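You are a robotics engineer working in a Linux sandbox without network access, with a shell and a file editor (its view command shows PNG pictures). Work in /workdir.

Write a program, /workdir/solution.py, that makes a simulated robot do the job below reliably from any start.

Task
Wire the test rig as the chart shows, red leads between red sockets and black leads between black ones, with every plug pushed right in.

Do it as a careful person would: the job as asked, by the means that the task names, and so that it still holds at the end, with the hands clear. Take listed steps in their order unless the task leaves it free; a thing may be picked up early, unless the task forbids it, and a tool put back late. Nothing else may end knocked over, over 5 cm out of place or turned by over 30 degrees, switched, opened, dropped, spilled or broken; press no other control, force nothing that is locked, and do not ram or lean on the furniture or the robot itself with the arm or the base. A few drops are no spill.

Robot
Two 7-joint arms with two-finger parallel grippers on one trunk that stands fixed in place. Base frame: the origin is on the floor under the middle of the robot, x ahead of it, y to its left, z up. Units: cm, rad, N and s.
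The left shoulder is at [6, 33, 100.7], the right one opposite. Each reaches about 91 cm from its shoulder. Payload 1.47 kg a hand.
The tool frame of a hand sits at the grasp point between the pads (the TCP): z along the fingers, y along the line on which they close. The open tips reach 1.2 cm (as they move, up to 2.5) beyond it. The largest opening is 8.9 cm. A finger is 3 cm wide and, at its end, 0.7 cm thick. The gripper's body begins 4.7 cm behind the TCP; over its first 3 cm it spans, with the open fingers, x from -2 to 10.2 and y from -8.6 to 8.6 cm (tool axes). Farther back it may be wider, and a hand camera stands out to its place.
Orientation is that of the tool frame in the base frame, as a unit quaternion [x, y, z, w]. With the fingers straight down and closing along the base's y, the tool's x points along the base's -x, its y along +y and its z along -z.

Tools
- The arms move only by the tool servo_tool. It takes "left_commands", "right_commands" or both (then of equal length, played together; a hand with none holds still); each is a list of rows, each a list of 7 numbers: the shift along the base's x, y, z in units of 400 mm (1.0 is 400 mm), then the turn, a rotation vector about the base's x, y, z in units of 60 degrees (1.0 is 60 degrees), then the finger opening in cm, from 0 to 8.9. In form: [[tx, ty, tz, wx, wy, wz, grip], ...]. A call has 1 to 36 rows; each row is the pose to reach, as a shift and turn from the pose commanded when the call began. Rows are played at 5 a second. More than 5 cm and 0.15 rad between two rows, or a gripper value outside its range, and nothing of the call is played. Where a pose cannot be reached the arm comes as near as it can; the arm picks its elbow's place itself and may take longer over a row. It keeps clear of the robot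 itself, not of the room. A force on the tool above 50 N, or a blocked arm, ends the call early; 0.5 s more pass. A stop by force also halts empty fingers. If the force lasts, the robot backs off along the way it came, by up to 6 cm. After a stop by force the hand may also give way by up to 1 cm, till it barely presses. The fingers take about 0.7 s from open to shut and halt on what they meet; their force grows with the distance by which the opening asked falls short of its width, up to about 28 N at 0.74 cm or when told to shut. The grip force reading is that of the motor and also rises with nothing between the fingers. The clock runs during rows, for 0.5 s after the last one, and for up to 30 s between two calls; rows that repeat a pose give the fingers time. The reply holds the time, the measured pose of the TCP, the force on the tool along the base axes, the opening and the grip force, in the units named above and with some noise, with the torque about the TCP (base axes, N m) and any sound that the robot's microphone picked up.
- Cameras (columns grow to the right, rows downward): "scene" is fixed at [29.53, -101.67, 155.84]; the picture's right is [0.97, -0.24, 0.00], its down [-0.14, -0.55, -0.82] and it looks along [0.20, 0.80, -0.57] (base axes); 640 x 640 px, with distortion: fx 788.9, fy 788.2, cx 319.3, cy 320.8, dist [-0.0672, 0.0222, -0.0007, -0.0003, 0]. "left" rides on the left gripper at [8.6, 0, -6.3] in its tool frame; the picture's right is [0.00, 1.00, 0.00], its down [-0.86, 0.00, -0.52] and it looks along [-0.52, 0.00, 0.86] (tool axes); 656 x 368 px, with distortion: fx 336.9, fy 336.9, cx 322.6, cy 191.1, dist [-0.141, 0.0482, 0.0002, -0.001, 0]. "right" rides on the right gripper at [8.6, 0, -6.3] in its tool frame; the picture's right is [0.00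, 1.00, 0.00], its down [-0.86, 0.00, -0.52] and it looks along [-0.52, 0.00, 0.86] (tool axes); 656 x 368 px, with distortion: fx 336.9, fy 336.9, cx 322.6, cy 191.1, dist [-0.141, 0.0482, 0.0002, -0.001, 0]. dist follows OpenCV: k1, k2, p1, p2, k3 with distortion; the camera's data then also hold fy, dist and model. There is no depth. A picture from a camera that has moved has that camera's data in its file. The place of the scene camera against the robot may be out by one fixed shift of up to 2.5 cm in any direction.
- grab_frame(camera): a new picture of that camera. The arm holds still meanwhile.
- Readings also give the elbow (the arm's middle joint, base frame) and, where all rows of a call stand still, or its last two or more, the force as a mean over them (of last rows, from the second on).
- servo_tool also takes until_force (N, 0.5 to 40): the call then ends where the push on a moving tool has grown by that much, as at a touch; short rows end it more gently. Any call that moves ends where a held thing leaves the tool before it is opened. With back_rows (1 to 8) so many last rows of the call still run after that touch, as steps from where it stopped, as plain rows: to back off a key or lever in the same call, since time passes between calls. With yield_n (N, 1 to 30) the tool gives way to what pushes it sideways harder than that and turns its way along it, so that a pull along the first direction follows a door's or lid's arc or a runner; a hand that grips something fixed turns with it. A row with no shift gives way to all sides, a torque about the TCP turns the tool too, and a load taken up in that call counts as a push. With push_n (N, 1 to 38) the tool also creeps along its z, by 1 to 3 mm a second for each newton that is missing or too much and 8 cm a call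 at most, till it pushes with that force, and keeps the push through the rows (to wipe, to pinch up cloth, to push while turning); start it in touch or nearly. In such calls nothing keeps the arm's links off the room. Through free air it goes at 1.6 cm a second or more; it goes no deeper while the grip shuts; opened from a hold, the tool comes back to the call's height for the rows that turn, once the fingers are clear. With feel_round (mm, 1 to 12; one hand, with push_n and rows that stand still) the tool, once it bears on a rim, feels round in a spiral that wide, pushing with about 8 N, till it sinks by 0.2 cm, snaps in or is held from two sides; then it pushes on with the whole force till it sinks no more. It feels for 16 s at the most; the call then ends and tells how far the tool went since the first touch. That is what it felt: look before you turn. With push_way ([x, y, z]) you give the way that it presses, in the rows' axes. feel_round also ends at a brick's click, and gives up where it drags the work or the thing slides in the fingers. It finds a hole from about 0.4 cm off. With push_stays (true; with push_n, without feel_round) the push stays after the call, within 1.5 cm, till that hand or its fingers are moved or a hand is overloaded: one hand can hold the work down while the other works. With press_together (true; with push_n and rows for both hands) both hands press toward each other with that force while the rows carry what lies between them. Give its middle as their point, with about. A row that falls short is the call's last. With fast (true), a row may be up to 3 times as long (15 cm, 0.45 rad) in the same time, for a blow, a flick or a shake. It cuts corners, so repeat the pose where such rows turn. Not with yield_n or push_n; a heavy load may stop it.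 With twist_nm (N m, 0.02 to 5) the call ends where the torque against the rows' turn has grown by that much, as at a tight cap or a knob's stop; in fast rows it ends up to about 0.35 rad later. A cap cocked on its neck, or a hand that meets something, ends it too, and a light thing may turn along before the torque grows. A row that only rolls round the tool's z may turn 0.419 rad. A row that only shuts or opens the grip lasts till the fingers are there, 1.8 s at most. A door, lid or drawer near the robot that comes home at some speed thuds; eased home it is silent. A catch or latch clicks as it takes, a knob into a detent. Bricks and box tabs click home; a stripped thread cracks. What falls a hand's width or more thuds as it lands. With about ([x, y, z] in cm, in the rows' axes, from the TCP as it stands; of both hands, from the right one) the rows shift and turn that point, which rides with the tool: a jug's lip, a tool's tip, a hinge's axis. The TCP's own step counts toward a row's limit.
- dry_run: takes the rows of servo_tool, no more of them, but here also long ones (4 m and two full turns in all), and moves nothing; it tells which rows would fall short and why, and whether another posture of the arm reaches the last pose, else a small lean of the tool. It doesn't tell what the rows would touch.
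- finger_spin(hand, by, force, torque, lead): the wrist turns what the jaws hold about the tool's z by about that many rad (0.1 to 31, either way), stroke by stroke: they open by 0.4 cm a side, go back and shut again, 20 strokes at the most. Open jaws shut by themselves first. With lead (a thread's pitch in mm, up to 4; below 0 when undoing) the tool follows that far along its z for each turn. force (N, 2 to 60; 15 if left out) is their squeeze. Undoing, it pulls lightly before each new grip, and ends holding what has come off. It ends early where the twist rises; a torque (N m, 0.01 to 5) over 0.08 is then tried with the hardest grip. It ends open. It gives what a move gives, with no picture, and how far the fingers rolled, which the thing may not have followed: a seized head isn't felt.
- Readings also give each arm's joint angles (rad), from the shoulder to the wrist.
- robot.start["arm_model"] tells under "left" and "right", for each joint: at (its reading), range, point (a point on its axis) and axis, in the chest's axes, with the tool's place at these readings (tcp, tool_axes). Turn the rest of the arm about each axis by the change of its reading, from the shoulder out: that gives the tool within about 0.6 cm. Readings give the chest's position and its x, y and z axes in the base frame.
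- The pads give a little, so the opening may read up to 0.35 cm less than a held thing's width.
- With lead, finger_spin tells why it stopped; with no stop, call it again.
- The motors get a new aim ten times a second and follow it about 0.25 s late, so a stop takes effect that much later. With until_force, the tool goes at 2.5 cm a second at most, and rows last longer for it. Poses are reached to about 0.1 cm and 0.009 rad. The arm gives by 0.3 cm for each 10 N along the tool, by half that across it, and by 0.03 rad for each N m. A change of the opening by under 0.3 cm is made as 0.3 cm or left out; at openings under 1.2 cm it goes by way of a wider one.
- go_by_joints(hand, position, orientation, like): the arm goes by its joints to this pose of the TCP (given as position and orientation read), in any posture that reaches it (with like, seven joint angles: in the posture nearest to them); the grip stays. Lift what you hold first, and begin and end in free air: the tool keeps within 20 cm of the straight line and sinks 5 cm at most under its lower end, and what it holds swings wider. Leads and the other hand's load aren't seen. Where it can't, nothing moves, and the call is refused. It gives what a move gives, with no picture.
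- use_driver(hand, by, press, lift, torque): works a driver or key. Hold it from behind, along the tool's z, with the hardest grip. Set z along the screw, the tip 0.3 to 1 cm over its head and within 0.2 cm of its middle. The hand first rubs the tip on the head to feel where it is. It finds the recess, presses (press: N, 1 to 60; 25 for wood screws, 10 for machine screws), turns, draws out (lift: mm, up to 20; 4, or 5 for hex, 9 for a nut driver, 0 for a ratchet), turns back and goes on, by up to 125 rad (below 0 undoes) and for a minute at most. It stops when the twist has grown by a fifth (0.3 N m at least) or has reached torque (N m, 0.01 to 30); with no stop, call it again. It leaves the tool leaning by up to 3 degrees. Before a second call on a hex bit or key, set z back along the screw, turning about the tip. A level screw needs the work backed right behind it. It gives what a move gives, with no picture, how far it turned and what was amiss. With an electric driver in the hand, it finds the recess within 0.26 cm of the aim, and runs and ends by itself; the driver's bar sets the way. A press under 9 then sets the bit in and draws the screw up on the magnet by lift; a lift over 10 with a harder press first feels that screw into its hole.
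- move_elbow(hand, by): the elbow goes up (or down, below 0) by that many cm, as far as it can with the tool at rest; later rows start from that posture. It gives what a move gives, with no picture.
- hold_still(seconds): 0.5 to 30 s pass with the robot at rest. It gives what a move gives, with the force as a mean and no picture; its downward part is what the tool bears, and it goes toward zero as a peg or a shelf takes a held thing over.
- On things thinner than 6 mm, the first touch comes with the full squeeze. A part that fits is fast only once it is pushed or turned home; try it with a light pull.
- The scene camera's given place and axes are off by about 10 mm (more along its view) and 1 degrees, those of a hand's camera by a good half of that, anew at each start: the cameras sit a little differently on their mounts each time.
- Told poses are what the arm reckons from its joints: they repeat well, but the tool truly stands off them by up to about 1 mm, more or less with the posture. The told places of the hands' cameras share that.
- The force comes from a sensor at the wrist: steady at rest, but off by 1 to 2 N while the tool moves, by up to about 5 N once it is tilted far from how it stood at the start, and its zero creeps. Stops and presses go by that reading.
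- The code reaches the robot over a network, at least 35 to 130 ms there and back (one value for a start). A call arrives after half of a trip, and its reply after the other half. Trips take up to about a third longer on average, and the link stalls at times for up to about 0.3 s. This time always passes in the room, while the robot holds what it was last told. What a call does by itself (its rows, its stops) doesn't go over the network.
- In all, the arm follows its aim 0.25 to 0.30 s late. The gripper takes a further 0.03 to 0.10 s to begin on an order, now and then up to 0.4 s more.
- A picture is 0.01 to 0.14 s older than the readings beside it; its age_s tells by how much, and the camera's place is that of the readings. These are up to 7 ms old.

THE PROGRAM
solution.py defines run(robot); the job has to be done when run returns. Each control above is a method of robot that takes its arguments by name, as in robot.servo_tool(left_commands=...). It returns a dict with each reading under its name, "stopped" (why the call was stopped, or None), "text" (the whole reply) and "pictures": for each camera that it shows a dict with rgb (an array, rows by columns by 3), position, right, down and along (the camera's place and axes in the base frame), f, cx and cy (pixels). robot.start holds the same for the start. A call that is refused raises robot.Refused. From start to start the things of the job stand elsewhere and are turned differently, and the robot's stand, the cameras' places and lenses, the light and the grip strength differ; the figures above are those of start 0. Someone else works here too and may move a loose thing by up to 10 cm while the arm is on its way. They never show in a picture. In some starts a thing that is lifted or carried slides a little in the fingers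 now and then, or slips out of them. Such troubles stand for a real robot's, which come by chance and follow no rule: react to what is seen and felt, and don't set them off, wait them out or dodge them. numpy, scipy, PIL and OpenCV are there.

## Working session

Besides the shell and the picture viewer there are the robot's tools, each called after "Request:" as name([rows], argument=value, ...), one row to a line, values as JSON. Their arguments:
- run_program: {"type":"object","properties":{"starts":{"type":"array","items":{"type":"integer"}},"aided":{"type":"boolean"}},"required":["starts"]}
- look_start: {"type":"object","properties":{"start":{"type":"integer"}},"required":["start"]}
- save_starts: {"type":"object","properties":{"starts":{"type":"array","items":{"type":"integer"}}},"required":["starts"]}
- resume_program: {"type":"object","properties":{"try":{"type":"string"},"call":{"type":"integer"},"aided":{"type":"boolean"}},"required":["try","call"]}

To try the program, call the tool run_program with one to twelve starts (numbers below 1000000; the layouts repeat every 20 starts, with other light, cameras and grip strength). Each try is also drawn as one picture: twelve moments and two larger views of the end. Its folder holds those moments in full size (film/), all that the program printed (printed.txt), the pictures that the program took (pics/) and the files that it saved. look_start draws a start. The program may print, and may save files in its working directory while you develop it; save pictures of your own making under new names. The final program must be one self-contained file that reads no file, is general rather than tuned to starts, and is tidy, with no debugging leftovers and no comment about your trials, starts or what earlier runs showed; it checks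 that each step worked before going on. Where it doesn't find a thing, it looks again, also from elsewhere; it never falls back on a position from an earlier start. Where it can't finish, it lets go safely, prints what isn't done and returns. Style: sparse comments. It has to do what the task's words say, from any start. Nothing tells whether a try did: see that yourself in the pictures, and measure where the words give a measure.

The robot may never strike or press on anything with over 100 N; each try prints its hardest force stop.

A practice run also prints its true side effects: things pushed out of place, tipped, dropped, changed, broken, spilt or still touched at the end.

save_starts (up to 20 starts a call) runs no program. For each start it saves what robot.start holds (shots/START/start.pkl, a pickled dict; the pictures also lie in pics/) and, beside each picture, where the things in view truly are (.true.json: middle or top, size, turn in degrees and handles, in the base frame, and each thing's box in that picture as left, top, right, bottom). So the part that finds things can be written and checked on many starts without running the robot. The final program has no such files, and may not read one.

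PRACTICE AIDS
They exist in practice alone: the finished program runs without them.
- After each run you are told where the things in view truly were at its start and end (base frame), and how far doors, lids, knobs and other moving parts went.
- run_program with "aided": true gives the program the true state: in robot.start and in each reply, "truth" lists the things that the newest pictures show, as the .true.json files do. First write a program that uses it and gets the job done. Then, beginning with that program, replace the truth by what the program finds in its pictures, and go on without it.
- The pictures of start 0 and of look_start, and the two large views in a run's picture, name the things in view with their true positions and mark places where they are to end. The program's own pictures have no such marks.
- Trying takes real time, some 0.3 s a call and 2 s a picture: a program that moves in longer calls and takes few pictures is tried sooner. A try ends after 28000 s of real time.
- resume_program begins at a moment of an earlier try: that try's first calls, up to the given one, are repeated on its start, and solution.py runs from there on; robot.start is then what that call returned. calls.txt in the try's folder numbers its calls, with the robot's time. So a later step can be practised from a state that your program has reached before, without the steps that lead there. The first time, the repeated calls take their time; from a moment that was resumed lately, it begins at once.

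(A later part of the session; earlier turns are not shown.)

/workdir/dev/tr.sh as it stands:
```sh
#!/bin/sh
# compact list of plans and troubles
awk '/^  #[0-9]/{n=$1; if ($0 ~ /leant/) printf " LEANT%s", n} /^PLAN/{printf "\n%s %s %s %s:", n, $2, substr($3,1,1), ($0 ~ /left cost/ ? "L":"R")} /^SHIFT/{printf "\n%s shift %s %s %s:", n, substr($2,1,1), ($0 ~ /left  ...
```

```bash
cd /workdir; cat src/70_plan.py
```

```text
# ---------------------------------------------------------------- planning

LOOK_HEIGHT, SHOULDER_ROOM = 11.0, 0.4
REACH = BARREL_L / 2 + PIN_L
WIDTHS = {"barrel": (1.05, 1.45), "ends": (2.2, 3.1), "cord": (0.1, 0.8)}


class Grasp:
    """A pinch on a plug's barrel, its ends or its cord. `centre` and `axis` of what is held are in the tool frame.

    `slack` is how far short of its pose the hand may stop and still take hold; `skew` is how far the closing
    fingers will turn the plug on the bench.
    """

    def __init__(self, kind, centre, axis, p, R, retreat, opening, slack):
        self.kind, self.p, self.R, self.retreat, self.opening, self.slack = kind, p, R, retreat, opening, slack
        self.centre, self.axis = (centre - p) @ R, axis @ R
        self.cost, self.trail, self.skew = 0.0, 0.0, 0.0

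    @property
    def tip(self):
        return self.centre + REACH * self.axis

    def holds(self, width):
        return WIDTHS[self.kind][0] < width < WIDTHS[self.kind][1]

    def follow(self, plug):
        """Go along with the plug to its newly measured place."""
        change = turn(np.cross(self.R @ self.axis, turn(self.skew * UP) @ plug.axis))
        self.R, self.retreat = change @ self.R, change @ self.retreat
        self.p = plug.centre - self.R @ self.centre

    def settle(self, pose):
        """The fingers have closed at this pose and drawn the thing between them."""
        centre = self.p + self.R @ self.centre
        self.p, self.R = pose
        self.centre = (centre - self.p) @ self.R * [1, 0, 1]

    def way_back(self):
        return [(self.p + length * self.retreat, self.R) for length in (5, LOOK_HEIGHT)]

    def contact(self):
        """The length of the barrel that lies between the pads."""
        line = self.centre + np.linspace(-0.5, 0.5, 28)[:, None] * BARREL_L * self.axis
        return BARREL_L * np.mean((np.abs(line[:, 0]) < FINGER_HALF) & (line[:, 2] < FINGER_TIP - 0.03))

    def tip_room(self, world):
        """How much farther the fingertips could go before they touch the bench or a unit."""
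        tips = self.p + np.array([[x, side * (self.opening / 2 + y), FINGER_TIP] for x in (-1.5, 0, 1.5)
                                  for side in (-1, 1) for y in (0, 0.7)]) @ self.R.T
        depths = np.arange(-0.3, 1.0, 0.03)
        tips = tips - depths[:, None, None] * self.retreat
        free = np.minimum(world.bench_distance(tips), world.rig_distance(tips)).min(1) > 0
        return depths[-1 if free.all() else free.argmin()]

    def over(self, place, yaw, height):
        """The tool pose that has the pin upright, its tip `height` over a place."""
        R = frame(-UP, heading(yaw)) @ frame(self.axis, UP).T
        return place + height * UP - R @ self.tip, R

    def sighting(self, place, yaw, height):
        """The pose with the pin upright and its tip `height` up the camera's line of sight to a place."""
        p, R = self.over(place, yaw, 0)
        ray = R @ (self.tip - CAMERA_PLACE)
        return p + ray * height / ray[2], R

    def hover(self, socket, yaw):
        """The pose that shows the hole between the pin's tip and the picture's lower edge."""
        _, down, along = (self.tip - CAMERA_PLACE) @ CAMERA_AXES
        return self.sighting(socket + np.clip(18 * (0.49 - down / along), 0.8, 1.6) * heading(yaw), yaw, 3.0)

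    def depth(self, pose, hole):
        return hole[2] - (pose[0] + pose[1] @ self.tip)[2]

    def lying(self, place, yaw):
        """The tool pose that has the held thing level at a place, with the hand over it."""
        R = frame(heading(yaw), -UP) @ frame(self.axis, UP).T
        return place - R @ self.centre, R


def way_in(axis, roll):
    return turn(axis * roll) @ frame(axis, 1e-3 * AHEAD - UP)[:, 0]


def side_grasp(kind, centre, axis, roll, lean, opening, depth):
    """The hand leans toward the cord, the fingers just short of the barrel's shoulder and `depth` past its axis."""
    inward = way_in(axis, roll)
    R = frame(np.cos(lean) * inward + np.sin(lean) * axis, -axis)
    along = BARREL_L / 2 - SHOULDER_ROOM - FINGER_TIP * np.sin(lean) - FINGER_HALF * np.cos(lean)
    inset = depth - FINGER_TIP * np.cos(lean) - FINGER_HALF * np.sin(lean)
    return Grasp(kind, centre, axis, centre + along * axis + inset * inward, R, -inward, opening, max(depth - 0.12, 0.2))


def end_grasp(plug, roll, side, offset):
    """The fingertips rest on the pin and the sleeve; this needs no room beside the plug."""
    inward = way_in(plug.axis, roll)
    R = frame(inward, side * np.cross(plug.axis, inward))
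    p = plug.centre - (FINGER_TIP + SLEEVE_R) * inward + offset * R[:, 0]
    return Grasp("ends", plug.centre, plug.axis, p, R, -inward, 4.2, 0.25)


def hand_distance(points, opening):
    """From points in the tool frame to the hand."""
    folded = np.concatenate([points[..., :1], np.abs(points[..., 1:2]) - opening / 2, points[..., 2:]], -1)
    balls = hand_balls(opening)
    balls = balls[balls[:, 2] < -1]
    return np.min([box_distance(folded, (-FINGER_HALF, 0, -0.8), (FINGER_HALF, 0.7, FINGER_TIP)),
                   box_distance(folded, (-0.7, 0, -1.8), (0.7, 1.35, 1.8)),
                   (norm(points[..., None, :] - balls[:, :3]) - balls[:, 3]).min(-1)], 0)


def lowest_finger(pose):
    corners = np.array([[x, 0, z] for x in (-FINGER_HALF, FINGER_HALF) for z in (-0.8, FINGER_TIP)])
    return (pose[0] + corners @ pose[1].T)[:, 2].min()


def hand_room(world, poses, opening):
    """The least room between the hand and fixed things, but for that under the fingertips."""
    balls = hand_balls(opening)
    centres = np.array([p + balls[:, :3] @ R.T for p, R in poses])
    surfaces = np.minimum(world.rig_distance(centres), world.bench_distance(centres)) + 0.6 * (balls[:, 2] > 1.5)
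    return (np.minimum(surfaces, world.upright_distance(centres)) - balls[:, 3]).min()


def clutter_near(plug, plugs, bench, spot, reach=18):
    """Rows of (x, y, z, radius, harm) for the plugs and cords round a spot on a plug or its cord."""
    rows = [np.zeros((0, 5))]
    for other in plugs:
        if other is not plug or norm(spot - plug.centre) > 3:
            line = other.centre + np.outer([-2, -0.8, -0.4, 0, 0.4, 0.8, 1.8, 2.4, 2.8], other.axis)
            rows.append(np.c_[line, [0.3] + [BARREL_R] * 5 + [PIN_R] * 3, [3] + [12] * 5 + [3] * 3])
        if other.cord is not None and len(other.cord) > 1:
            cord = np.r_[other.cord, 0.5 * (other.cord[1:] + other.cord[:-1])]
            if other is plug or other.mate is plug:
                cord = cord[norm(cord - spot) > 2.8]
            low = np.abs(cord[:, 2] - bench) < 0.7
            cord[low, 2] = bench + 0.2
            rows.append(np.c_[cord, np.full(len(cord), 0.2), np.where(low, 2.5, 1.2)])
    rows = np.concatenate(rows)
    return rows[norm(rows[:, :3] - spot) < reach]


def risk(world, grasp, clutter, failed):
    """What a grasp costs for the things near it and for failures at like poses; infinite if there is no room."""
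    way = grasp.p + np.arange(0, 8, 1.3)[:, None] * grasp.retreat
    room = hand_room(world, [(p, grasp.R) for p in way], grasp.opening)
    if room < 0.15 or grasp.tip_room(world) < 0.03:
        return np.inf
    cost = 2.5 * max(0, 0.6 - room)
    cost += sum(2.0 / (1 + (norm(grasp.p - p) + 6 * norm(turn_between(R, grasp.R))) ** 2) for p, R in failed)
    if len(clutter):
        local, margin = (clutter[:, :3] - way[:, None]) @ grasp.R, 0.1 + 1.3 * clutter[:, 3]
        half = grasp.opening / 2
        touched = (margin - hand_distance(local, grasp.opening).min(0)) / 0.4
        caged = (margin - box_distance(local[0], (-1.5, -half, -4.7), (1.5, half, FINGER_TIP))) / 0.4
        cost += max((clutter[:, 4] * np.clip(touched, 0, 1)).max(),
                    (np.maximum(clutter[:, 4], 3.5) * np.clip(caged, 0, 1)).max())
    return cost


def rolls_about(axis, lying):
    if lying:
        return np.array([0, 0.08, -0.08, 0.14, -0.14, 0.19, -0.19, 0.26, -0.26])
    return np.arange(-5, 7) * np.pi / 6 if abs(axis[2]) > 0.5 else np.arange(-4, 5) * 0.3


def cheapest(grasps):
    return sorted((grasp for grasp in grasps if np.isfinite(grasp.cost)), key=lambda grasp: grasp.cost)


def barrel_grasps(world, plug, plugs, failed, least_contact=1.0, leans=(0.18, 0.09, 0.02, 0.28, 0.4)):
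    """Ways to take a plug by its barrel, the cheapest first."""
    clutter = clutter_near(plug, plugs, world.bench, plug.tail)
    lying = abs(plug.centre[2] - world.bench) < 1.3
    styles = [(4 * abs(lean - 0.18) + (2.0 if lying else 0.2) * abs(roll) + 4 * abs(skew), roll, lean, skew)
              for roll, lean in itertools.product(rolls_about(plug.axis, lying), leans)
              for skew in ((0, 0.35, -0.35) if lying and abs(roll) < 0.1 else (0,))]
    options = []
    for base, roll, lean, skew in sorted(styles):
        if options and base > options[0].cost + (0.0 if skew else 1.0):
            continue
        found, axis = [], turn(skew * UP) @ plug.axis
        for opening, depth in itertools.product((3.0, 2.4, 1.9), (0.8, 0.57, 0.45, 0.33, 0.22)):
            grasp = side_grasp("barrel", plug.centre, axis, roll, lean, opening + 2 * abs(skew), depth)
            grasp.skew, contact = skew, grasp.contact()
            grasp.cost = base + 0.4 * (3 - opening) + 1.2 * max(0, 2 - contact) + 2.5 * max(0, 0.57 - depth)
            if contact >= least_contact and all(other.cost > grasp.cost for other in found):
                grasp.cost += risk(world, grasp, clutter, failed)
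                found.append(grasp)
        options = cheapest(options + cheapest(found)[:1])
    return options


def end_grasps(world, plug, plugs, failed):
    if abs(plug.axis[2]) > 0.3:
        return []
    clutter = clutter_near(plug, plugs, world.bench, plug.tail)
    options = []
    for roll, side, offset in itertools.product(np.arange(-4, 5) * 0.12, (1, -1), (0, 0.5, -0.5, 0.9, -0.9, 1.2, -1.2)):
        grasp = end_grasp(plug, roll, side, offset)
        grasp.cost = 0.7 + 0.8 * abs(roll) + 0.7 * offset ** 2 + risk(world, grasp, clutter, failed)
        options.append(grasp)
    return cheapest(options)


def cord_grasps(world, plug, plugs, failed):
    """Ways to pinch the cord that leads from a plug, near its loose end."""
    options = []
    for i in range(3, 0 if plug.cord is None else len(plug.cord) - 2, 2):
        trail = CORD_LENGTH - i * CORD_STEP if plug.port else i * CORD_STEP
        if not 3 < trail < 26:
            continue
        spot, axis = plug.cord[i].copy(), unit(plug.cord[i + 2] - plug.cord[i - 2]) * (1 if plug.port else -1)
        lying = abs(spot[2] - world.bench) < 0.8
        if lying:
            spot[2], axis = world.bench + 0.2, unit(axis * [1, 1, 0])
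        clutter = clutter_near(plug, plugs, world.bench, spot)
        found = []
        for roll, sense in itertools.product([0] if lying else rolls_about(axis, False), (1, -1)):
            grasp = side_grasp("cord", spot, sense * axis, roll, 0, 2.0 if lying else 3.0, 0.14 if lying else 1.0)
            grasp.trail, grasp.axis = trail, sense * grasp.axis
            grasp.cost = 0.8 + 0.15 * trail + 1.5 * (1 - grasp.retreat[2]) + risk(world, grasp, clutter, failed)
            found.append(grasp)
        options += cheapest(found)[:2]
    return cheapest(options)


def carry_route(world, grasp, socket, yaw, swing, front):
    """Waypoints from the grasp to over a socket. They come from the front, which keeps the cord off the rig."""
    hover, R = grasp.hover(socket, yaw)
    high = socket[2] + (7 if grasp.p[0] < min(world.row, socket[0]) - 4 else 13)
    pin = grasp.R @ grasp.axis
    lifted = grasp.p + 3 * (-pin if pin[2] < -0.7 else grasp.retreat)
    raised, before = (np.r_[p[:2], max(high, lifted[2])] for p in (lifted, socket - front * heading(yaw)))
    route = [(lifted, grasp.R), (raised, grasp.R)]
    if swing:
        route.append((0.6 * raised + 0.4 * before, turn(swing * UP) @ grasp.R))
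    return route + [(before, turn(0.4 * turn_between(R, route[-1][1])) @ R), (hover + 1.5 * UP, R), (hover, R)]


def way_out(pose, yaw):
    """Waypoints off a seated plug: back, then fingers down so that no cord stays on them, then up."""
    p, R = pose
    back = p - 2.6 * heading(yaw) + 0.3 * UP
    dipped = turn(0.7 * np.cross(UP, heading(yaw))) @ R
    drawn = back + FINGER_TIP * (R - dipped)[:, 2] - 3.5 * heading(yaw) + 1.5 * UP
    return [(back, R), (drawn, dipped), (drawn - 3 * heading(yaw) + 12 * UP, dipped)]


def strokes(world, grasp, key, yaw, angle):
    """Tool positions (start, end) that draw the pin's tip across a socket and on, as far as there is room."""
    box = world.unit_of(key)
    for way in angle + np.pi * np.array([0, 1, -0.5, 0.5]):
        line = []
        for length in np.arange(-0.8, 4.5, 0.25):
            pose = grasp.over(world.sockets[key] + length * heading(box.yaw + way), yaw, 0)
            if length * np.cos(way) < 3 and hand_room(world, [pose], 2 * BARREL_R) > 0.1:
                line.append(pose[0])
            elif length > -0.7:
                break
        if len(line) > 11:
            yield line[0], line[-1]


Way = namedtuple("Way", "cost yaw route finish")


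def ways_to_socket(world, grasp, key):
    """Ways to carry a held plug to a socket (route), put it in and leave it (finish), the cheapest first."""
    socket, ways = world.sockets[key], []
    for offset in (0, 0.25, -0.25, 0.42, -0.42, 0.6, -0.6, 0.8, -0.8, 1.05):
        yaw = world.unit_of(key).yaw + offset
        seated = grasp.over(socket, yaw, -PIN_L)
        finish = [seated] + way_out(seated, yaw)
        room = hand_room(world, interpolate([grasp.hover(socket, yaw)] + finish[:3], 0.7), RELEASE)
        for swing, front in itertools.product((0, 1.5, -1.5), (13, 6)) if room > 0.1 else ():
            angle = norm(turn_between(turn(swing * UP) @ grasp.R, seated[1]))
            if angle < 2.6 and not (swing and angle > norm(turn_between(grasp.R, seated[1])) - 0.5):
                cost = 1.5 * offset ** 2 + 0.3 * abs(swing) + 3 * max(0, 0.35 - room) + 0.1 * (13 - front)
                ways.append(Way(cost, yaw, carry_route(world, grasp, socket, yaw, swing, front), finish))
    return sorted(ways, key=lambda way: way.cost)


def ways_to_bench(world, grasp, pose, clutter, anchor, aim):
    """Waypoints from a pose to where the held thing lies on open bench, the best first.

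    `anchor` is the lead's seated plug, if it has one; `aim` is the place along the bench to head for, if any.
    """
    p, R = pose
    here, ways = p + R @ grasp.centre, []
    lying = here[2] < world.bench + 3 and here[0] > world.front - 4 and world.rig_distance(here) > 0.5
    high = p[2] + 1.5 if lying else max(p[2] + 2, world.bench + 15 + 0.3 * grasp.trail)
    places = here[1] + np.array([0, 4, -4, 9, -9]) if aim is None else aim + np.array([0, 3, -3, 7, -7, 12, -12])
    for back, y, yaw in itertools.product((8, 10, 12.5, 15, 18), places, np.arange(12) * np.pi / 6):
        place = np.array([world.row - back, min(y, world.wall - 12), world.bench + BARREL_R])
        goal, turned = grasp.lying(place, yaw)
        body = place + np.outer([-1.5, 0, 1.5], heading(yaw))
        cost = (np.where(clutter[:, 4:] < 3, 3.0, 4.2) - norm(clutter[:, None, :3] - body)).max(initial=0)
        cost += 0.2 * lying * max(0, (here - place) @ R @ grasp.axis)
        cost += 0.6 * max(0, 7.5 + 0.6 * grasp.trail - world.rig_distance(place))
        cost += 0.5 * max(0, 30 - place[0]) + 0.6 * (1 - np.sin(yaw)) * (grasp.kind == "barrel")
        cost += 0.08 * norm(place - here) + (0 if aim is None else 0.2 * abs(y - aim))
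        cost += (0.5 if grasp.kind == "barrel" else 1.5) * norm(turn_between(R, turned))
        cost += 2 * lying * (norm(place - here) + 5 * norm(turn_between(R, turned)) < 3)
        if anchor is not None:
            cost += 2 * max(0, norm(place - 2.5 * heading(yaw) - anchor.tail) - CORD_LENGTH + grasp.trail + 7)
        lifted = p + (high - p[2]) * (grasp.retreat if lying else UP)
        crossing = (np.r_[goal[:2], max(high, goal[2] + 1)], turned)
        if lying and world.rig_distance(np.linspace(here, place, 8)).min() < min(3, world.rig_distance(here) - 0.3):
            continue
        ways.append((cost, [(lifted, R), crossing, (goal + UP, turned)]))
    return [route for _, route in sorted(ways, key=lambda way: way[0])]


Snag = namedtuple("Snag", "spot leg vanishes foot way")


def find_snag(world, plug):
    """Where a plug's cord meets the foot of a unit, how long the leg up to there is, and the line to draw it out along.

    A level pull drags the unit along; a steep one, away from its middle, takes its weight off the cord.
    """
    cord = np.zeros((0, 3)) if plug.cord is None else plug.cord
    gaps = world.rig_distance(cord)
    near = np.flatnonzero((gaps < 1.3) & (cord[:, 2] < world.bench + 1.5))
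    if not len(near):
        return None
    vanishes = gaps[-7:].min() < 1.3 and len(cord) * CORD_STEP < CORD_LENGTH - 6
    index = near[-1] if vanishes else near[gaps[near].argmin()]
    box = min(world.units, key=lambda box: box.distance(cord[index]))
    y = (cord[index] - box.middle) @ box.axes[:, 1]
    corner = min(box.low[1], box.high[1], key=lambda side: abs(side - y))
    if abs(corner - y) < 4:
        y = corner
    elif vanishes:
        y += 12 * np.sign((cord[index] - plug.tail) @ box.axes[:, 1])
    foot = np.clip([-np.inf, y, -np.inf], box.low, box.high)
    outward = box.axes @ unit((2 * foot - box.low - box.high) * [1, 1, 0])
    return Snag(cord[index], index * CORD_STEP, vanishes, box.middle + box.axes @ foot, unit(UP + 0.4 * outward))


def snag_to_draw(world, plug):
    """The plug's snag, unless it is on the longer leg: a pull on that would jam the other plug against the unit."""
    snag, mate = find_snag(world, plug), plug.mate
    if snag is None or (mate is not None and mate.port):
        return snag
    other = mate and find_snag(world, mate)
    return snag if snag.leg <= min(CORD_LENGTH / 2, other.leg if other else np.inf) else None


def simulate(arm, starts, paths):
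    """A cost for each start posture and tool path; infinite where the arm can't follow."""
    length = max(map(len, paths))
    padded = [path + path[-1:] * (length - len(path)) for path in paths]
    positions = np.array([[p for p, _ in path] for path in padded]).swapaxes(0, 1)
    rotations = np.array([[R for _, R in path] for path in padded]).swapaxes(0, 1)
    Q, ok = arm.kin.follow(np.array(starts), positions, rotations)
    margin = arm.kin.margin(Q).min(0)
    cost = np.full(len(paths), np.inf)
    ok &= margin > 0.06
    if ok.any():
        links, hand, cords = (room.min(0) for room in arm.clearance(Q[:, ok], planning=True))
        travel = np.abs(np.diff(Q[:, ok], axis=0)).sum((0, 2))
        crossing = np.abs(positions[:, ok, 1] - arm.kin.shoulder[1]).max(0) - 45
        strain = (4 * np.maximum(0.45 - margin[ok], 0) + 10 * np.maximum(0.18 - margin[ok], 0) + 0.5 * np.maximum(4 - links, 0) + 0.06 * travel
                  + 0.15 * np.maximum(crossing, 0) + 0.4 * np.clip(0.5 - cords, 0, 3))
        cost[ok] = np.where((links > 0.5) & (hand > 0), strain, np.inf)
    return cost


Plan = namedtuple("Plan", "cost arm posture grasp")


def best_plan(arms, grasps, ways_of):
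    """The best arm, posture and grasp; arms are (arm, cost), and ways_of(grasp) lists the ways on."""
    best = Plan(np.inf, None, None, None)
    for grasp in grasps:
        look, ways = (grasp.p + LOOK_HEIGHT * grasp.retreat, grasp.R), None
        for arm, extra in arms:
            base = grasp.cost + extra
            if best.cost < base + 1.2 or norm(grasp.p - arm.kin.shoulder) > 92:
                continue
            ways = ways_of(grasp) if ways is None else ways
            postures = arm.postures(*look, planning=True)[:10]
            for first in range(0, len(ways) if len(postures) else 0, 8):
                some = [way for way in ways[first:first + 8] if base + way.cost + 1.2 < best.cost]
                if not some:
                    break
                paths = [interpolate([look, (grasp.p, grasp.R)] + way.route + way.finish, 5.0, 0.2) for way in some]
                cost = simulate(arm, np.repeat(postures, len(some), 0), paths * len(postures))
                cost += base + np.tile([way.cost for way in some], len(postures))
                if cost.min() < best.cost:
                    best = Plan(cost.min(), arm, postures[cost.argmin() // len(some)], grasp)
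    return best if best.arm else None
```

```bash
cd /workdir; cat src/60_arm.py; cat /tmp/fh.py; cat dev/off.py
```

```text
# ---------------------------------------------------------------- moving

class Trouble(Exception):
    """A step that did not work; the job takes another look and tries again."""


class Missing(Trouble):
    """Something was not found; the next look is taken from elsewhere."""


class Arm:
    def __init__(self, job, hand):
        self.job, self.hand, self.world = job, hand, job.world
        start = job.robot.start
        self.kin = Kinematics(start["arm_model"][hand], np.array(start["chest position"], float))
        self.mount = np.zeros(6)
        self.grip = float(np.clip(self.read("gripper_width"), 0, WIDE))
        self.other, self.parked, self.mishaps, self.bad_postures = None, self.q, 0, []
        self.force_at_grasp = self.force_at_stop = np.zeros(3)

    def read(self, name):
        return np.array(self.job.readings[f"{self.hand}_{name}"], float)

    @property
    def q(self):
        return self.read("joint angles")

    @property
    def pose(self):
        return self.read("position"), Rotation.from_quat(self.read("orientation")).as_matrix()

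    @property
    def force(self):
        return self.read("contact_force")

    @property
    def width(self):
        return float(self.read("gripper_width"))

    def look(self):
        picture = self.job.call("grab_frame", camera=self.hand)["pictures"][self.hand]
        return View(picture, self.mount, self.hand, self.width)

    def clearance(self, Q, planning=False):
        """For each posture, the room left round the links, round the hand, and to standing cords.

        In planning, the other arm is taken to be parked and the fingers to be nearly shut.
        """
        balls = self.kin.balls(Q.reshape(-1, 7), RELEASE if planning else self.grip)
        over_bench = self.world.bench_distance(balls) + np.where(np.arange(len(BALL_RADII)) < LINKS, -1.5, 0.4)
        room = np.min([self.world.upright_distance(balls), self.world.rig_distance(balls), over_bench], 0)
        for arm, girth in ((self, 6.5), (self.other, 12.5 if self.hand == "right" else 7.5)):
            post = segment_distance(balls[:, 8:], arm.kin.shoulder - 30 * UP, arm.kin.shoulder + 3 * UP)
            room[:, 8:] = np.minimum(room[:, 8:], post - girth)
        theirs = cKDTree(self.other.kin.balls(self.other.parked if planning else self.other.q, WIDE)[0, :LINKS + 5])
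        room = np.minimum(room, theirs.query(balls, distance_upper_bound=30)[0] - 7.5) - BALL_RADII
        bulky = slice(9, LINKS + len(BODY_BALLS) + 4)
        cords = self.world.cord_distance(balls[:, bulky]) - BALL_RADII[bulky]
        return [part.min(1).reshape(Q.shape[:-1]) for part in (room[:, :LINKS], room[:, LINKS:], cords)]

    def comfort(self, Q):
        """A cost that grows near joint limits and obstacles."""
        return 6 * np.maximum(0.55 - self.kin.margin(Q), 0) + 0.35 * np.maximum(5 - self.clearance(Q)[0], 0)

    def postures(self, p, R, planning=False):
        """Clear postures that reach the pose."""
        Q, ok = self.kin.solve(np.r_[self.q[None], self.kin.seeds(p)], p, R)
        for bad in self.bad_postures:
            ok &= np.abs(Q - bad).max(1) > 0.4
        Q = Q[ok & (self.kin.margin(Q) > 0.15)]
        if not len(Q):
            return Q
        links, hand, _ = self.clearance(Q, planning)
        elbow = self.kin.forward(Q)[2][:, 3]
        Q = Q[(links > 1.2) & (hand > 0.3) & (elbow[:, 2] > self.kin.shoulder[2] + 3)]
        return Q[[i for i in range(len(Q)) if not (np.abs(Q[:i] - Q[i]).max(1) < 0.25).any()]]

    def rows(self, poses):
        p0, R0 = self.pose
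        rows, last = [], np.zeros(3)
        for p, R in poses:
            w = turn_between(R0, R)
            last = min((w, w - 2 * np.pi * unit(w)), key=lambda option: norm(option - last))
            rows.append([*map(float, np.r_[(p - p0) / 40, last / (np.pi / 3)]), self.grip])
        return {f"{self.hand}_commands": rows}

    def can_follow(self, waypoints):
        """Ask the controller whether it would reach all of a path."""
        for size in np.arange(1, 6, 0.5):
            poses = interpolate([self.pose] + waypoints, 5 * size, 0.2 * size)
            if len(poses) <= 36:
                break
        try:
            return "fall short" not in self.job.robot.dry_run(**self.rows(poses))["text"]
        except self.job.robot.Refused:
            return True

    def foresee(self, poses):
        """The postures from the present one on that a tool path leads through, and whether it can be followed."""
        path, ok = self.kin.follow(self.q[None], [p for p, _ in poses], [R for _, R in poses])
        return np.r_[self.q[None], path[:, 0]], ok[0]

    def play(self, poses, grip=None, **options):
        """Go through the poses; the reason is returned if the move was stopped."""
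        if grip is not None:
            self.grip = float(grip)
        for first in range(0, len(poses), 36):
            some = poses[first:first + 36]
            links = self.clearance(self.foresee(some)[0])[0]
            if links.min() < min(0.2, links[0] - 0.1):
                dev("guard", links)
                return "there is no room for the arm"
            try:
                reply = self.job.call("servo_tool", **self.rows(some), **options)
            except self.job.robot.Refused as refusal:
                return str(refusal)
            if reply["stopped"]:
                return reply["stopped"]
            if norm(some[-1][0] - self.pose[0]) > 1.5:
                return "the arm fell short"
        return None

    def move(self, p, R=None, grip=None, step=3.0, **options):
        goal = (np.array(p, float), self.pose[1] if R is None else R)
        return self.play(interpolate([self.pose, goal], step), grip, **options)

    def feel_through(self, waypoints, force=5.0):
        """Go through waypoints; at a touch, stop and ease back. Legs are short, since tilt shifts the force's zero."""
        for p, R in interpolate([self.pose] + list(waypoints), 40.0, 0.7):
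            before = self.pose
            stopped = self.move(p, R, step=1.5, until_force=force)
            if stopped:
                self.force_at_stop = self.force
                self.play(interpolate([self.pose, before], 0.5, 0.04)[:4], until_force=force)
                return stopped
        return None

    def get_clear(self):
        """Raise the hand from among the plugs and cords, trying other ways out where it meets something."""
        for attempt in range(8):
            p, R = self.pose
            rise = self.world.bench + 17 - self.kin.balls(self.q, self.grip)[0, LINKS:, 2].min()
            if rise < 1.5:
                return
            asides = [0 * UP, -3 * R[:, 2], -4 * AHEAD, 3 * R[:, 1], -3 * R[:, 1], -8 * AHEAD, 2 * R[:, 2]]
            routes = [[(p + aside, R), (p + aside + rise * UP, R)] for aside in asides]
            safe = [route for route in routes if self.end_of(interpolate([self.pose] + route)) is not None] or routes
            self.feel_through(safe[attempt % len(safe)])

    def set_grip(self, grip):
        if grip != self.grip:
            self.play([self.pose], grip)

    def end_of(self, poses, hand_room=0.3):
        """The posture in which the tool path would end; None if it can't be followed safely."""
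        path, ok = self.foresee(poses)
        links, hand, cords = self.clearance(path)
        margin = self.kin.margin(path)
        if (ok and margin.min() > min(0.12, margin[0] - 0.02) and links.min() > min(1.0, links[0] - 0.2)
                and hand.min() > min(hand_room, hand[0] - 0.2) and cords.min() > min(0.5, cords[[0, -1]].min() - 1)):
            return path[-1]
        return None

    def joint_route(self, goal):
        """Joint waypoints to a posture that keep the hand well over the bench; None if none is found."""
        def rooms(Q):
            height = self.kin.balls(Q, self.grip)[:, LINKS:, 2] - self.world.bench
            return np.array([part.min() for part in self.clearance(Q)] + [height.min()])

        def clear(a, b):
            return (rooms(np.linspace(a, b, int(np.abs(b - a).max() / 0.08) + 2)) > need).all()

        ends = np.array([self.q, goal])
        need = np.minimum([1.5, 3.0, 1.5, 20.0], rooms(ends) - [0.3, 0.3, 0.5, 1.0])
        if clear(*ends):
            return ends
        random = np.random.default_rng(0)
        for spread in np.linspace(0.1, 0.8, 250):
            via = np.clip(ends.mean(0) + spread * random.normal(size=7), self.kin.low + 0.3, self.kin.high - 0.3)
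            if (rooms(via[None]) > need).all() and clear(ends[0], via) and clear(via, ends[1]):
                return np.array([ends[0], via, ends[1]])
        return None

    def hop(self, q):
        p, R = (x[0] for x in self.kin.forward(q)[:2])
        try:
            return not self.job.call("go_by_joints", hand=self.hand, position=p.tolist(), like=q.tolist(),
                                     orientation=Rotation.from_matrix(R).as_quat().tolist())["stopped"]
        except self.job.robot.Refused:
            return False

    def take_posture(self, goal):
        """Go to a posture in short hops, and plan anew where the controller takes another one on the way."""
        for _ in range(3):
            route = self.joint_route(goal)
            if route is None:
                break
            hops = []
            for a, b in zip(route[:-1], route[1:]):
                count = int(np.max(np.abs(b - a) / [0.55, 0.45, 0.55, 0.45, 0.9, 0.7, 1.8])) + 1
                hops += list(np.linspace(a, b, count + 1)[1:])
            for q in hops:
                before = self.q
                if not self.hop(q) or np.abs(self.q - q)[:4].max() > 0.7:
                    self.hop(before)
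                    return False
                if q is hops[-1]:
                    return True
                if np.abs(self.q - q).max() > 0.3:
                    break
        return False

    def go(self, poses):
        """Bring the empty hand to the handiest of some poses in free air; False if it reaches none."""
        lines = []
        for rank, (p, R) in enumerate(poses):
            angle = norm(turn_between(self.pose[1], R))
            if angle < 2.0:
                line = interpolate([self.pose, (p, R)], 4.0, 0.13)
                end = self.end_of(line, 2.5)
                if end is not None:
                    lines.append((self.comfort(end[None])[0] + 0.4 * angle + 0.12 * rank, line))
        lines.sort(key=lambda option: option[0])
        if lines and lines[0][0] < 1.8:
            return self.play(lines[0][1]) is None
        found = [(rank, q) for rank, (p, R) in enumerate(poses) for q in self.postures(p, R)]
        if found:
            ranks, Q = map(np.array, zip(*found))
            cost = (self.comfort(Q) + 0.4 * norm(Q - self.q) + 0.12 * ranks
                    + 0.5 * np.abs(Q[:, 4]) + 0.3 * np.abs(Q[:, 2]))
            start = self.q
            if any(self.take_posture(q) for q in Q[np.argsort(cost)[:3]]):
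                return True
            if np.abs(self.q - start).max() > 0.02:
                return False
        return bool(lines) and self.play(lines[0][1]) is None

    def look_from(self, eye, target, yaws=(0, 0.4, -0.4, 0.8, -0.8, 1.3, -1.3)):
        """A picture of `target` from `eye`, its top toward one of the yaws; None if out of reach."""
        eye = np.array(eye, float)
        along = unit(np.asarray(target, float) - eye)
        rotations = [frame(along, np.cross(along, heading(yaw))) @ CAMERA_AXES.T for yaw in yaws]
        return self.look() if self.go([(eye - R @ CAMERA_PLACE, R) for R in rotations]) else None

    def park(self):
        """Hold the hand high over the shoulder, out of the other arm's way."""
        p = self.kin.shoulder + [38, -1 if self.hand == "left" else -8, 36]
        poses = [(p, turn(roll * ahead) @ frame(ahead, UP)) for ahead in [unit([1, 0, -0.6])] for roll in (0, 0.8, -0.8)]
        if norm(self.pose[0] - p) > 2 and self.go(poses):
            self.parked = self.q
exec(open('/workdir/dev/off.py').read())
def getview(run,pic):
    st=pickle.load(open(f'runs/{run}/state.pkl','rb')); v=mkview(glob.glob(f'runs/{run}/pics/{pic}_*.png')[0],st,1.25)
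    R=v.told_R@CAMERA_AXES.T; return v,(v.told_p-R@CAMERA_PLACE,R)
def overlay(v,pose,c,a,k=3):
    p,R=pose; im=np.clip(255*(cv2.resize(v.rgb[215:368,270:375],None,fx=k,fy=k,interpolation=cv2.INTER_CUBIC)/255.)**0.6,0,255).astype(np.uint8)
    n=np.cross(a,[0,1,0])
    for al,r in ((1.4,.65),(-1.4,.65),(3.0,.2)):
        for t in np.arange(-1.5,1.6,0.3):
            u=v.project(p+R@(c+al*a+r*(np.cos(t)*n+np.sin(t)*np.array([0,1,0]))))[0]; cv2.circle(im,tuple(((u-[270,215]+.5)*k).astype(int)),1,(0,255,0),-1)
    return im
if __name__=='__main__':
    ims=[]
    for pic,c,a in [('586',[-0.5,0,2.43],[-0.98,0,0.18]),('590',[-0.32,0,2.66],[-0.97,0,0.23]),('622',[-0.3,0,2.66],[-0.98,0,0.2]),('905',[-0.35,0,2.45],[-0.96,0,0.29]),('882',[-0.35,0,2.45],[-0.96,0,0.29])]:
        v,pose=getview('036_start149',pic); c=np.array(c,float); a=unit(a)
        C,A,cl=fit_held(v,pose,c,a); print(pic,C,A,cl); ims+=[overlay(v,pose,c,a),overlay(v,pose,C,A)]
    save(ims[0::2]+ims[1::2],'v/a.png',5)
import glob,pickle,time,json,sys,os
for f in sorted(glob.glob('/workdir/src/*.py')): exec(compile(open(f).read(),f,'exec'))
def dev(*a): pass
np.set_printoptions(precision=2,suppress=True,linewidth=200)
def load(path):
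    d=json.load(open(path.replace('.png','.json')))
    d['rgb']=cv2.imread(path)[:,:,::-1].copy()
    return d
def loadrun(run):
    st=pickle.load(open(f'{run}/state.pkl','rb'))
    w=World(); w.wall=max(st.get('wall',0),st['sockets']['OUT','red'][1]+17)
    w.set_rig(st['sockets'],[mkview(f,st) for f in looks(run,1)] if os.path.exists(f'{run}/seen01.pkl') else [])
    return st,w
def mkview(f,st,opening=8.9):
    h='left' if 'left' in os.path.basename(f) else 'right'
    v=View(load(f),st['mounts'][h],h,opening); v.name=os.path.basename(f); return v
def draw(v,plugs=(),paths=(),w=None):
    im=v.rgb.copy()
    P=lambda x:np.clip(v.project(np.array(x))[0],-2000,2000).round().astype(np.int32)
    for k,p in enumerate(paths):
        if p is not None and len(p):
            uv=P(p); uv=uv[uv[:,0]>-900]
            if len(uv): cv2.polylines(im,[uv],False,[(0,255,255),(0,255,0),(255,0,255),(255,255,0),(80,120,255),(255,160,0)][k%6],1)
    for p in plugs:
        a=P([p.centre-p.axis*1.35,p.centre+p.axis*1.35,p.tip])
        if (a>-900).all():
            cv2.line(im,tuple(a[0]),tuple(a[1]),(0,255,0),1); cv2.circle(im,tuple(a[2]),3,(0,0,255),1)
            cv2.putText(im,'%.2f'%p.score,tuple(a[2]+4),0,0.35,(255,255,255))
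    if w:
        for m,ax,lo,hi in [(b.middle,b.axes,b.low,b.high) for b in w.units]:
            for z in (0,lo[2]):
                uv=P(m+np.array([[lo[0],lo[1],z],[hi[0],lo[1],z],[hi[0],hi[1],z],[lo[0],hi[1],z]])@ax.T)
                for q in uv: cv2.circle(im,tuple(q),2,(0,255,255),-1)
    cv2.putText(im,getattr(v,'name',''),(3,12),0,0.4,(255,255,0))
    return im
def save(ims,out,cols=2):
    ims=list(ims)
    while len(ims)%cols: ims.append(ims[0]*0)
    cv2.imwrite(out,np.vstack([np.hstack(ims[i:i+cols]) for i in range(0,len(ims),cols)])[:,:,::-1])
def looks(run,n):
    """Picture files that fed SEEN n."""
    L=open(f'{run}/log.txt').read().splitlines()
    i=[k for k,l in enumerate(L) if l.startswith(f'SEEN {n} ')][0]
    c=int(L[i].split()[3])
    return [f'{run}/pics/'+l.split()[-1] for l in L[:i] if ' look ' in l][-min(c,8):]
class _Fake:
    class Refused(Exception): pass
    def __init__(s,S): s.start=pickle.load(open(f'/workdir/shots/{S%20}/start.pkl','rb'))
def setq(job,h,q):
    a=job.arms[h]; p,R=(x[0] for x in a.kin.forward(q)[:2])
    job.readings.update({f'{h}_joint angles':q,f'{h}_position':p,f'{h}_orientation':Rotation.from_matrix(R).as_quat()})
def offjob(run,n):
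    """A job in the state of SEEN n of a run."""
    S=int(run.split('start')[-1]); job=Job(_Fake(S)); st,w=loadrun(run)
    job.world.__dict__.update(w.__dict__); w=job.world
    d=pickle.load(open(f'{run}/seen{n:02d}.pkl','rb'))
    if 'sockets' in d:
        w.wall=st['wall']
        for b in w.units:
            pl=np.array([d['sockets'][k] for k in b.local]); side=pl[0]-pl[-1]; b.put(pl.mean(0),np.arctan2(-side[0],side[1])); w.sockets.update(b.sockets())
    for h in HANDS: setq(job,h,d['q'][h]); job.arms[h].parked=d['parked'][h]; job.arms[h].mount[:]=st['mounts'][h]
    for c,L in d['leads'].items():
        by={}
        for e in L:
            p=Plug(c,e['centre'],e['axis'],e['score']); job.leads[c].loose.append(p); by[e.get('id')]=p
            if e['port']: job.leads[c].seat(p,e['port'])
            p.cord=e['cord']
        for e in L:
            if 'id' in e: by[e['id']].mate=by.get(e['mate']); by[e['id']].surety=3
    w.arches=np.concatenate([np.zeros((0,3))]+[p.cord for p in job.plugs() if p.port and p.cord is not None])
    return job,st
def pp(p): return 'None' if p is None else f'{p.colour[0]}{p.centre}{p.axis}{p.score:.2f}'
def pg(g): return f'{g.kind} {g.cost:.2f} retreat {g.retreat} axis {g.axis} centre {g.centre} open {g.opening} trail {g.trail:.0f}'
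def pplan(p): return 'None' if p is None else f'{p.arm.hand} cost {p.cost:.2f} {pg(p.grasp)}'
```

```bash
cd /workdir; cat /tmp/st2.py; cat dev/devwrap.py | head -120; cat /tmp/cov.py
```

```text
import glob,re,collections,pickle,numpy as np
rows=[]
for f in sorted(glob.glob('/workdir/runs/02[5-7]_start*/log.txt')+glob.glob('/workdir/runs/03[3-9]_start*/log.txt')):
    run=f.split('/')[-2]; seq=None
    for l in open(f):
        if l.startswith('PLAN'):
            n=0; port=l.split()[1]; col=l.split()[2][0]; g=re.findall(r'(?:axis|centre) \[([^\]]*)\]',l); ax,ce=[np.array(x.split(),float) for x in g]; seq=[]; rows.append((run,port,col,ax,ce,seq))
        if ' look ' in l: pic=l.split()[-1]
        if l.startswith('HELD'):
            b=[np.array(x.split(),float) for x in re.findall(r'\[([^\]]*)\]',l)]; tilt=float(re.search(r'\] ([0-9.]+) \[',l[l.index(']')+1:]).group(1))
            seq.append(dict(pic=pic,dc=b[0],axis=b[1],tilt=tilt,clear=b[2],n=n,plain=float(l.split()[-1])))
        if l.startswith('PUSHED'): seq.append(dict(push=float(l.split()[1]),snap='True' in l)); n+=1
pickle.dump(rows,open('/tmp/held.pkl','wb'))
for col in 'rb':
    first=[s[0] for r,p,c,a,ce,s in rows if c==col and s]
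    print(col,len(first),'first tilt>0.1',sum(x['tilt']>0.1 for x in first),'>0.2',sum(x['tilt']>0.2 for x in first),'rejected',sum(x['clear'].sum()<1.25+2*x['tilt'] for x in first))
    second=[(r,p,a[2],s) for r,p,c,a,ce,s in rows if c==col and len(s)>1 and 'tilt' in s[1]]
    print('  second looks',len(second),'disagree',sum(s[1]['tilt']>0.1 for *_,s in second))
    for r,p,a,s in second:
        if s[1]['tilt']>0.1: print('   ',r,p,a,[(x['pic'][:3],float(x['axis'][2]),round(float(x['clear'].sum()),1)) if 'tilt' in x else x['snap'] for x in s][:5])

# ---- development only
import time as _time, pickle as _pickle, sys as _sys, os as _os, glob as _glob
np.set_printoptions(precision=2, suppress=True, linewidth=220)
class _Log:
    def __init__(s, robot):
        s.r = robot; s.start = robot.start; s.Refused = robot.Refused; s.n = 0; s.t0 = _time.time()
    def __getattr__(s, name):
        f = getattr(s.r, name)
        def g(**k):
            try: r = f(**k)
            except s.Refused as e:
                print('  # refused', name, e); raise
            s.n += 1
            if name == 'grab_frame' and r.get('truth'): _Log.truths.append(r['truth'])
            if name == 'dry_run':
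                print(f'  #{s.n} dry', r['text'][-230:] if 'short' in r['text'] else 'ok'); return r
            h = k.get('hand') or k.get('camera') or ('left' if 'left_commands' in k else 'right')
            if name == 'grab_frame':
                fs = sorted(_glob.glob('pics/*.png'))
                print(f'  #{s.n} look {h} {_os.path.basename(fs[-1]) if fs else ""}')
                _Log.pics += 1
            else:
                ex = {a: b for a, b in k.items() if not a.endswith('commands') and a not in ('hand', 'position', 'orientation', 'like', 'push_way')}
                print(f"  #{s.n} {name[:5]} {h} n{len(k.get(h + '_commands', []))} {ex or ''} t{r['time']} real{_time.time() - s.t0:.0f} p{r[h + '_position']} F{r[h + '_contact_force']} w{r[h + '_gripper_width']} q{np.array(r[h + '_joint angles'])}",
                      ('dq %.2f' % np.abs(np.array(k['like']) - r[h + '_joint angles']).max()) if 'like' in k else '', (r['stopped'] or '')[:110],
                      [l for l in r['text'].split('\n') if ':' not in l or l.split(':')[0].startswith(('sound', 'heard', 'feel'))] or '')
            return r
        return g
_Log.pics = 0; _Log.truths = []; _Log.job = None
def _verdict(robot):
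    if not _Log.truths: return ''
    _Log.truths.append(robot.grab_frame(camera='scene')['truth'])
    S = _Log.job.world.sockets; out = []; heights = {}
    def where(t):
        k = min(S, key=lambda k: norm(S[k][:2] - t['centre'][:2]))
        return k if norm(S[k][:2] - t['centre'][:2]) < 1.0 and t['tilt'] < 10 else None
    for T in _Log.truths[-14:]:
        for t in T:
            if 'plug' in t['name'] and where(t): heights[where(t)] = t['centre'][2] - {'OUT': 81.3, 'WOOFER': 82.8, 'TWEETER': 82.8}.get(where(t)[0], 80.8)
    T = _Log.truths[-1]; n = 0
    for i, t in enumerate(T[:-2]):
        if 'plug' not in t['name'] and 'plug' in T[i + 1]['name'] and 'plug' in T[i + 2]['name']:
            a, b = where(T[i + 1]), where(T[i + 2]); n += 1
            if not (a and b and PARTNER[a[0]] == b[0] and a[1] == b[1] == t['name'].split()[0]): out.append(f'BAD {a} {b}')
    if n < 5: out.append(f'only {n} leads listed')
    out += [f'HIGH {k} {v:.1f}' for k, v in heights.items() if v > 0.15]
    return f'verdict {out or "ok"} heights known {len(heights)}'
def _p(p): return 'None' if p is None else f'{p.colour[0]}{p.centre}{p.axis}{p.score:.2f}'
def _plan(p): return 'None' if p is None else f'{p.arm.hand} cost {p.cost:.2f} grasp {p.grasp.cost:.2f} {p.grasp.kind} retreat {p.grasp.retreat} axis {p.grasp.axis} centre {p.grasp.centre} open {p.grasp.opening}'
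def _draw(v, plugs):
    im = v.rgb.copy()
    P = lambda x: np.clip(v.project(np.array(x))[0], -2000, 2000).round().astype(np.int32)
    for k, p in enumerate(plugs):
        if p.cord is not None:
            uv = P(p.cord); uv = uv[uv[:, 0] > -900]
            for q in uv: cv2.circle(im, tuple(q), 1, (0, 255, 255) if p.colour == 'red' else (0, 255, 0), -1)
        a = P([p.centre - p.axis * 1.35, p.centre + p.axis * 1.35, p.tip])
        if (a > -900).all():
            cv2.line(im, tuple(a[0]), tuple(a[1]), (255, 255, 255), 1); cv2.circle(im, tuple(a[2]), 3, (0, 0, 255), 1)
    return im
_seen = [0]
def dev(what, *a):
    if what == 'survey':
        job = _Log.job = a[0]
        print('SURVEY', a[1:], job.world.bench, job.left.mount, job.right.mount)
        _pickle.dump(dict(sockets=dict(job.world.sockets), wall=job.world.wall, mounts={h: x.mount for h, x in job.arms.items()}), open('state.pkl', 'wb'))
    elif what == 'seen':
        job, views = a; _seen[0] += 1
        print('SEEN', _seen[0], 'views', len(views), 'bench %.2f' % job.world.bench)
        for L in job.leads.values():
            ends = L.open_ends() + L.loose
            for i, p in enumerate(ends):
                print('     ', i, p.port or '', _p(p), 'mate', ends.index(p.mate) if p.mate in ends else None, '%.1f' % p.surety, 'cord', None if p.cord is None else len(p.cord), 'gap %.1f' % job.world.rig_distance(p.centre), 'UNDER' if any(t.port is None for t in p.under) else '')
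        ims = [_draw(v, job.plugs()) for v in views[-8:]]
        if len(ims) % 2: ims.append(ims[0] * 0)
        cv2.imwrite(f'seen{_seen[0]:02d}.jpg', np.vstack([np.hstack(ims[i:i + 2]) for i in range(0, len(ims), 2)])[:, :, ::-1])
        _pickle.dump(dict(leads={c: (L.loose, L.seated) for c, L in job.leads.items()} and {c: [dict(centre=p.centre, axis=p.axis, port=p.port, score=p.score, cord=p.cord, id=id(p), mate=id(p.mate)) for p in L.loose + list(L.seated.values())] for c, L in job.leads.items()},
                          q={h: x.q for h, x in job.arms.items()}, parked={h: x.parked for h, x in job.arms.items()}, bench=job.world.bench, sockets=dict(job.world.sockets)), open(f'seen{_seen[0]:02d}.pkl', 'wb'))
    elif what == 'arch': print('ARCH', a[0].colour, a[0].port, [(e.port or _p(e), round(v[0], 2)) for e, v in a[2].items()], 'OK' if a[1] in a[2] else 'NOT FOLLOWED')
    elif what == 'near': print('NEAR', _p(a[0]), '->', _p(a[1]))
    elif what == 'plan': print('PLAN', a[1], _p(a[0]), _plan(a[2]))
    elif what == 'track':
        if a[1] > a[2] + 0.08: print('TRACK', list(a[0].local)[0][0], '%.2f %.2f' % a[1:3], a[3], '%.3f' % a[4], 'MOVED' if a[1] >= max(0.44, a[2] + (0.1 if norm(a[3]) < 1.5 and abs(a[4]) < 0.1 else 0.25)) else '')
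    elif what == 'option': print('   option %.2f' % a[0], a[2], _p(a[1]), _plan(a[3])[:60])
    elif what == 'shift': print('SHIFT', _p(a[0]), _plan(a[1]))
    elif what == 'pushed': print('PUSHED %.2f' % a[1], a[2])
    elif what == 'covered':
        if len(a[1]) >= 2 and max(a[1]) < 0.65: print('COVERED', a[0], np.array(a[1]))
    elif what == 'touch': print('TOUCH', bool(a[0]), np.array(a[1:]))
    else: print(what.upper(), *[np.round(x, 2) if isinstance(x, (float, np.ndarray)) else x for x in a])
_run = run
def run(robot):
    out = _sys.stdout
    _sys.stdout = open('log.txt', 'w', buffering=1)
    try:
        _run(_Log(robot))
    finally:
        _sys.stdout = out
        L = open('log.txt').read().splitlines()
        print(_verdict(robot), 'pushes', sum(l.startswith('PUSHED') for l in L), 'shifts', sum(l.startswith('SHIFT') for l in L), 'strokes', sum(l.startswith('STROKE') for l in L), 'leant', sum('leant' in l for l in L), 'troubles', sum(l.startswith(('OUT-', 'LOW-', 'HIGH-')) for l in L), 'guards', sum(l.startswith('GUARD') for l in L), 'drawn', sum(l.startswith('DRAWN') for l in L), *[l[10:] for l in L if l.startswith('Not done')][-2:])
import glob,re,pickle,numpy as np
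out=[]
for f in sorted(glob.glob('/workdir/runs/02[67]_start*/log.txt')+glob.glob('/workdir/runs/03[6-9]_start*/log.txt')):
    run=f[:-8]; cur=None
    st=pickle.load(open(run+'/state.pkl','rb'))
    for l in open(f):
        if l.startswith('SEEN'): n=int(l.split()[1])
        if l.startswith('PLAN'):
            port,col=l.split()[1],{'r':'red','b':'black'}[l.split()[2][0]]
            d=pickle.load(open(f'{run}/seen{n:02d}.pkl','rb')); s=d.get('sockets',st['sockets'])[port,col]
            best=(99,0,'')
            for c,L in d['leads'].items():
                for e in L:
                    if e['port'] and e['cord'] is not None and len(e['cord']) and not (c==col and e['port']=={'OUT':'IN','IN':'OUT','LOW':'WOOFER','WOOFER':'LOW','HIGH':'TWEETER','TWEETER':'HIGH'}[port]):
                        r=np.linalg.norm((e['cord']-s)*[1,1,0.5],axis=1); i=r.argmin()
                        if r[i]<best[0]: best=(r[i],e['cord'][i][2]-s[2],e['port']+c[0])
            cur=[run.split('/')[-1],n,port+col[0],round(float(best[0]),1),round(float(best[1]),1),best[2],'']; out.append(cur)
        if l.startswith('PUSHED'): cur[-1]+='!' if 'True' in l else 'x'
out=[o for o in out if o[-1]]
for lo,hi in ((0,1),(1,1.5),(1.5,2),(2,3),(3,999)):
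    S=[o for o in out if lo<=o[3]<hi]; print(lo,hi,len(S),'first fail',sum(o[-1][0]=='x' for o in S),'second fail',sum(o[-1][:2]=='xx' for o in S))
for o in out:
    if o[3]<1.5 or o[-1][:2]=='xx': print(o)
```

```bash
cd /workdir; export OMP_NUM_THREADS=1 OPENBLAS_NUM_THREADS=1; python /tmp/fh.py; sh dev/tr.sh 036_start149 | tail -70 | cut -c1-170
```

```text
586 [-0.85 -0.02  2.5 ] [-1.    0.   -0.03] [0.8  0.8  0.47]
590 [-0.39  0.    2.56] [-0.97  0.    0.23] [0.36 0.77 0.57]
622 [-0.49  0.    2.34] [-0.97  0.    0.23] [0.54 0.76 0.45]
905 [-1.47 -0.12  0.67] [-0.83  0.    0.55] [0.59 0.   0.78]
882 [-1.02 -0.14  1.5 ] [-0.94  0.    0.33] [0.55 0.78 0.5 ]
 s1
#24 TWEETER r L: 1.72! s2
#62 HIGH r R: 1.60! s3
#95 WOOFER b R: [#106 the fingers closed to 1.0 cm, which is not the width] s4
#117 WOOFER b R: 1.69! s5
#152 shift b R ends: s6
#185 LOW b R: 1.65! s7
#218 shift b R ends: s8
#248 HIGH b L: 1.64! s9
#287 TWEETER b R: 1.51! s10
#327 WOOFER r L: 1.75! s11
#362 LOW r R: 1.59! s12
#400 IN r R: 1.60! s13
#437 OUT r R: 1.68! s14
#478 shift b L ends: [#479 the arm found no way to a plug] s15
#488 shift b L ends: s16
#514 IN b R: 1.23~~~~ 0.53~~~ 0.98~~~ 1.49 [#643 a plug did not go home] s17
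#655 IN b R: 1.29~~~ 1.28~~~ 0.57~~~ [#748 a plug slipped out of the fingers] s18
#759 IN b R: [#768 a plug is no longer where it was seen] s19
#780 IN b R: [#790 a plug is no longer where it was seen] s20
#801 IN b R: -0.62~~~ 1.24~~~ 1.38~~~ 1.84! s21 [#916 the other end of a black lead was not found] s22 [#924 the other end of a black lead was not found] s23
#932 shift b L cord: s24
#968 shift b L barrel: [#979 a plug is no longer where it was seen] s25 [#994 the other end of a black lead was not found] s26
#1002 shift b L cord: s27 [#1039 the other end of a black lead was not found] s28
#1048 shift b L cord: [The black plug is no longer in IN.] s29
#1071 IN b R: [#1081 a plug is no longer where it was seen] s30
#1092 shift b L cord: [#1100 the fingers closed to 0.0 cm, which is not the width] s31
#1113 IN b L: [#1120 a plug is no longer where it was seen] s32 s33 s34 [Not done: the black lead from OUT to IN.]
```

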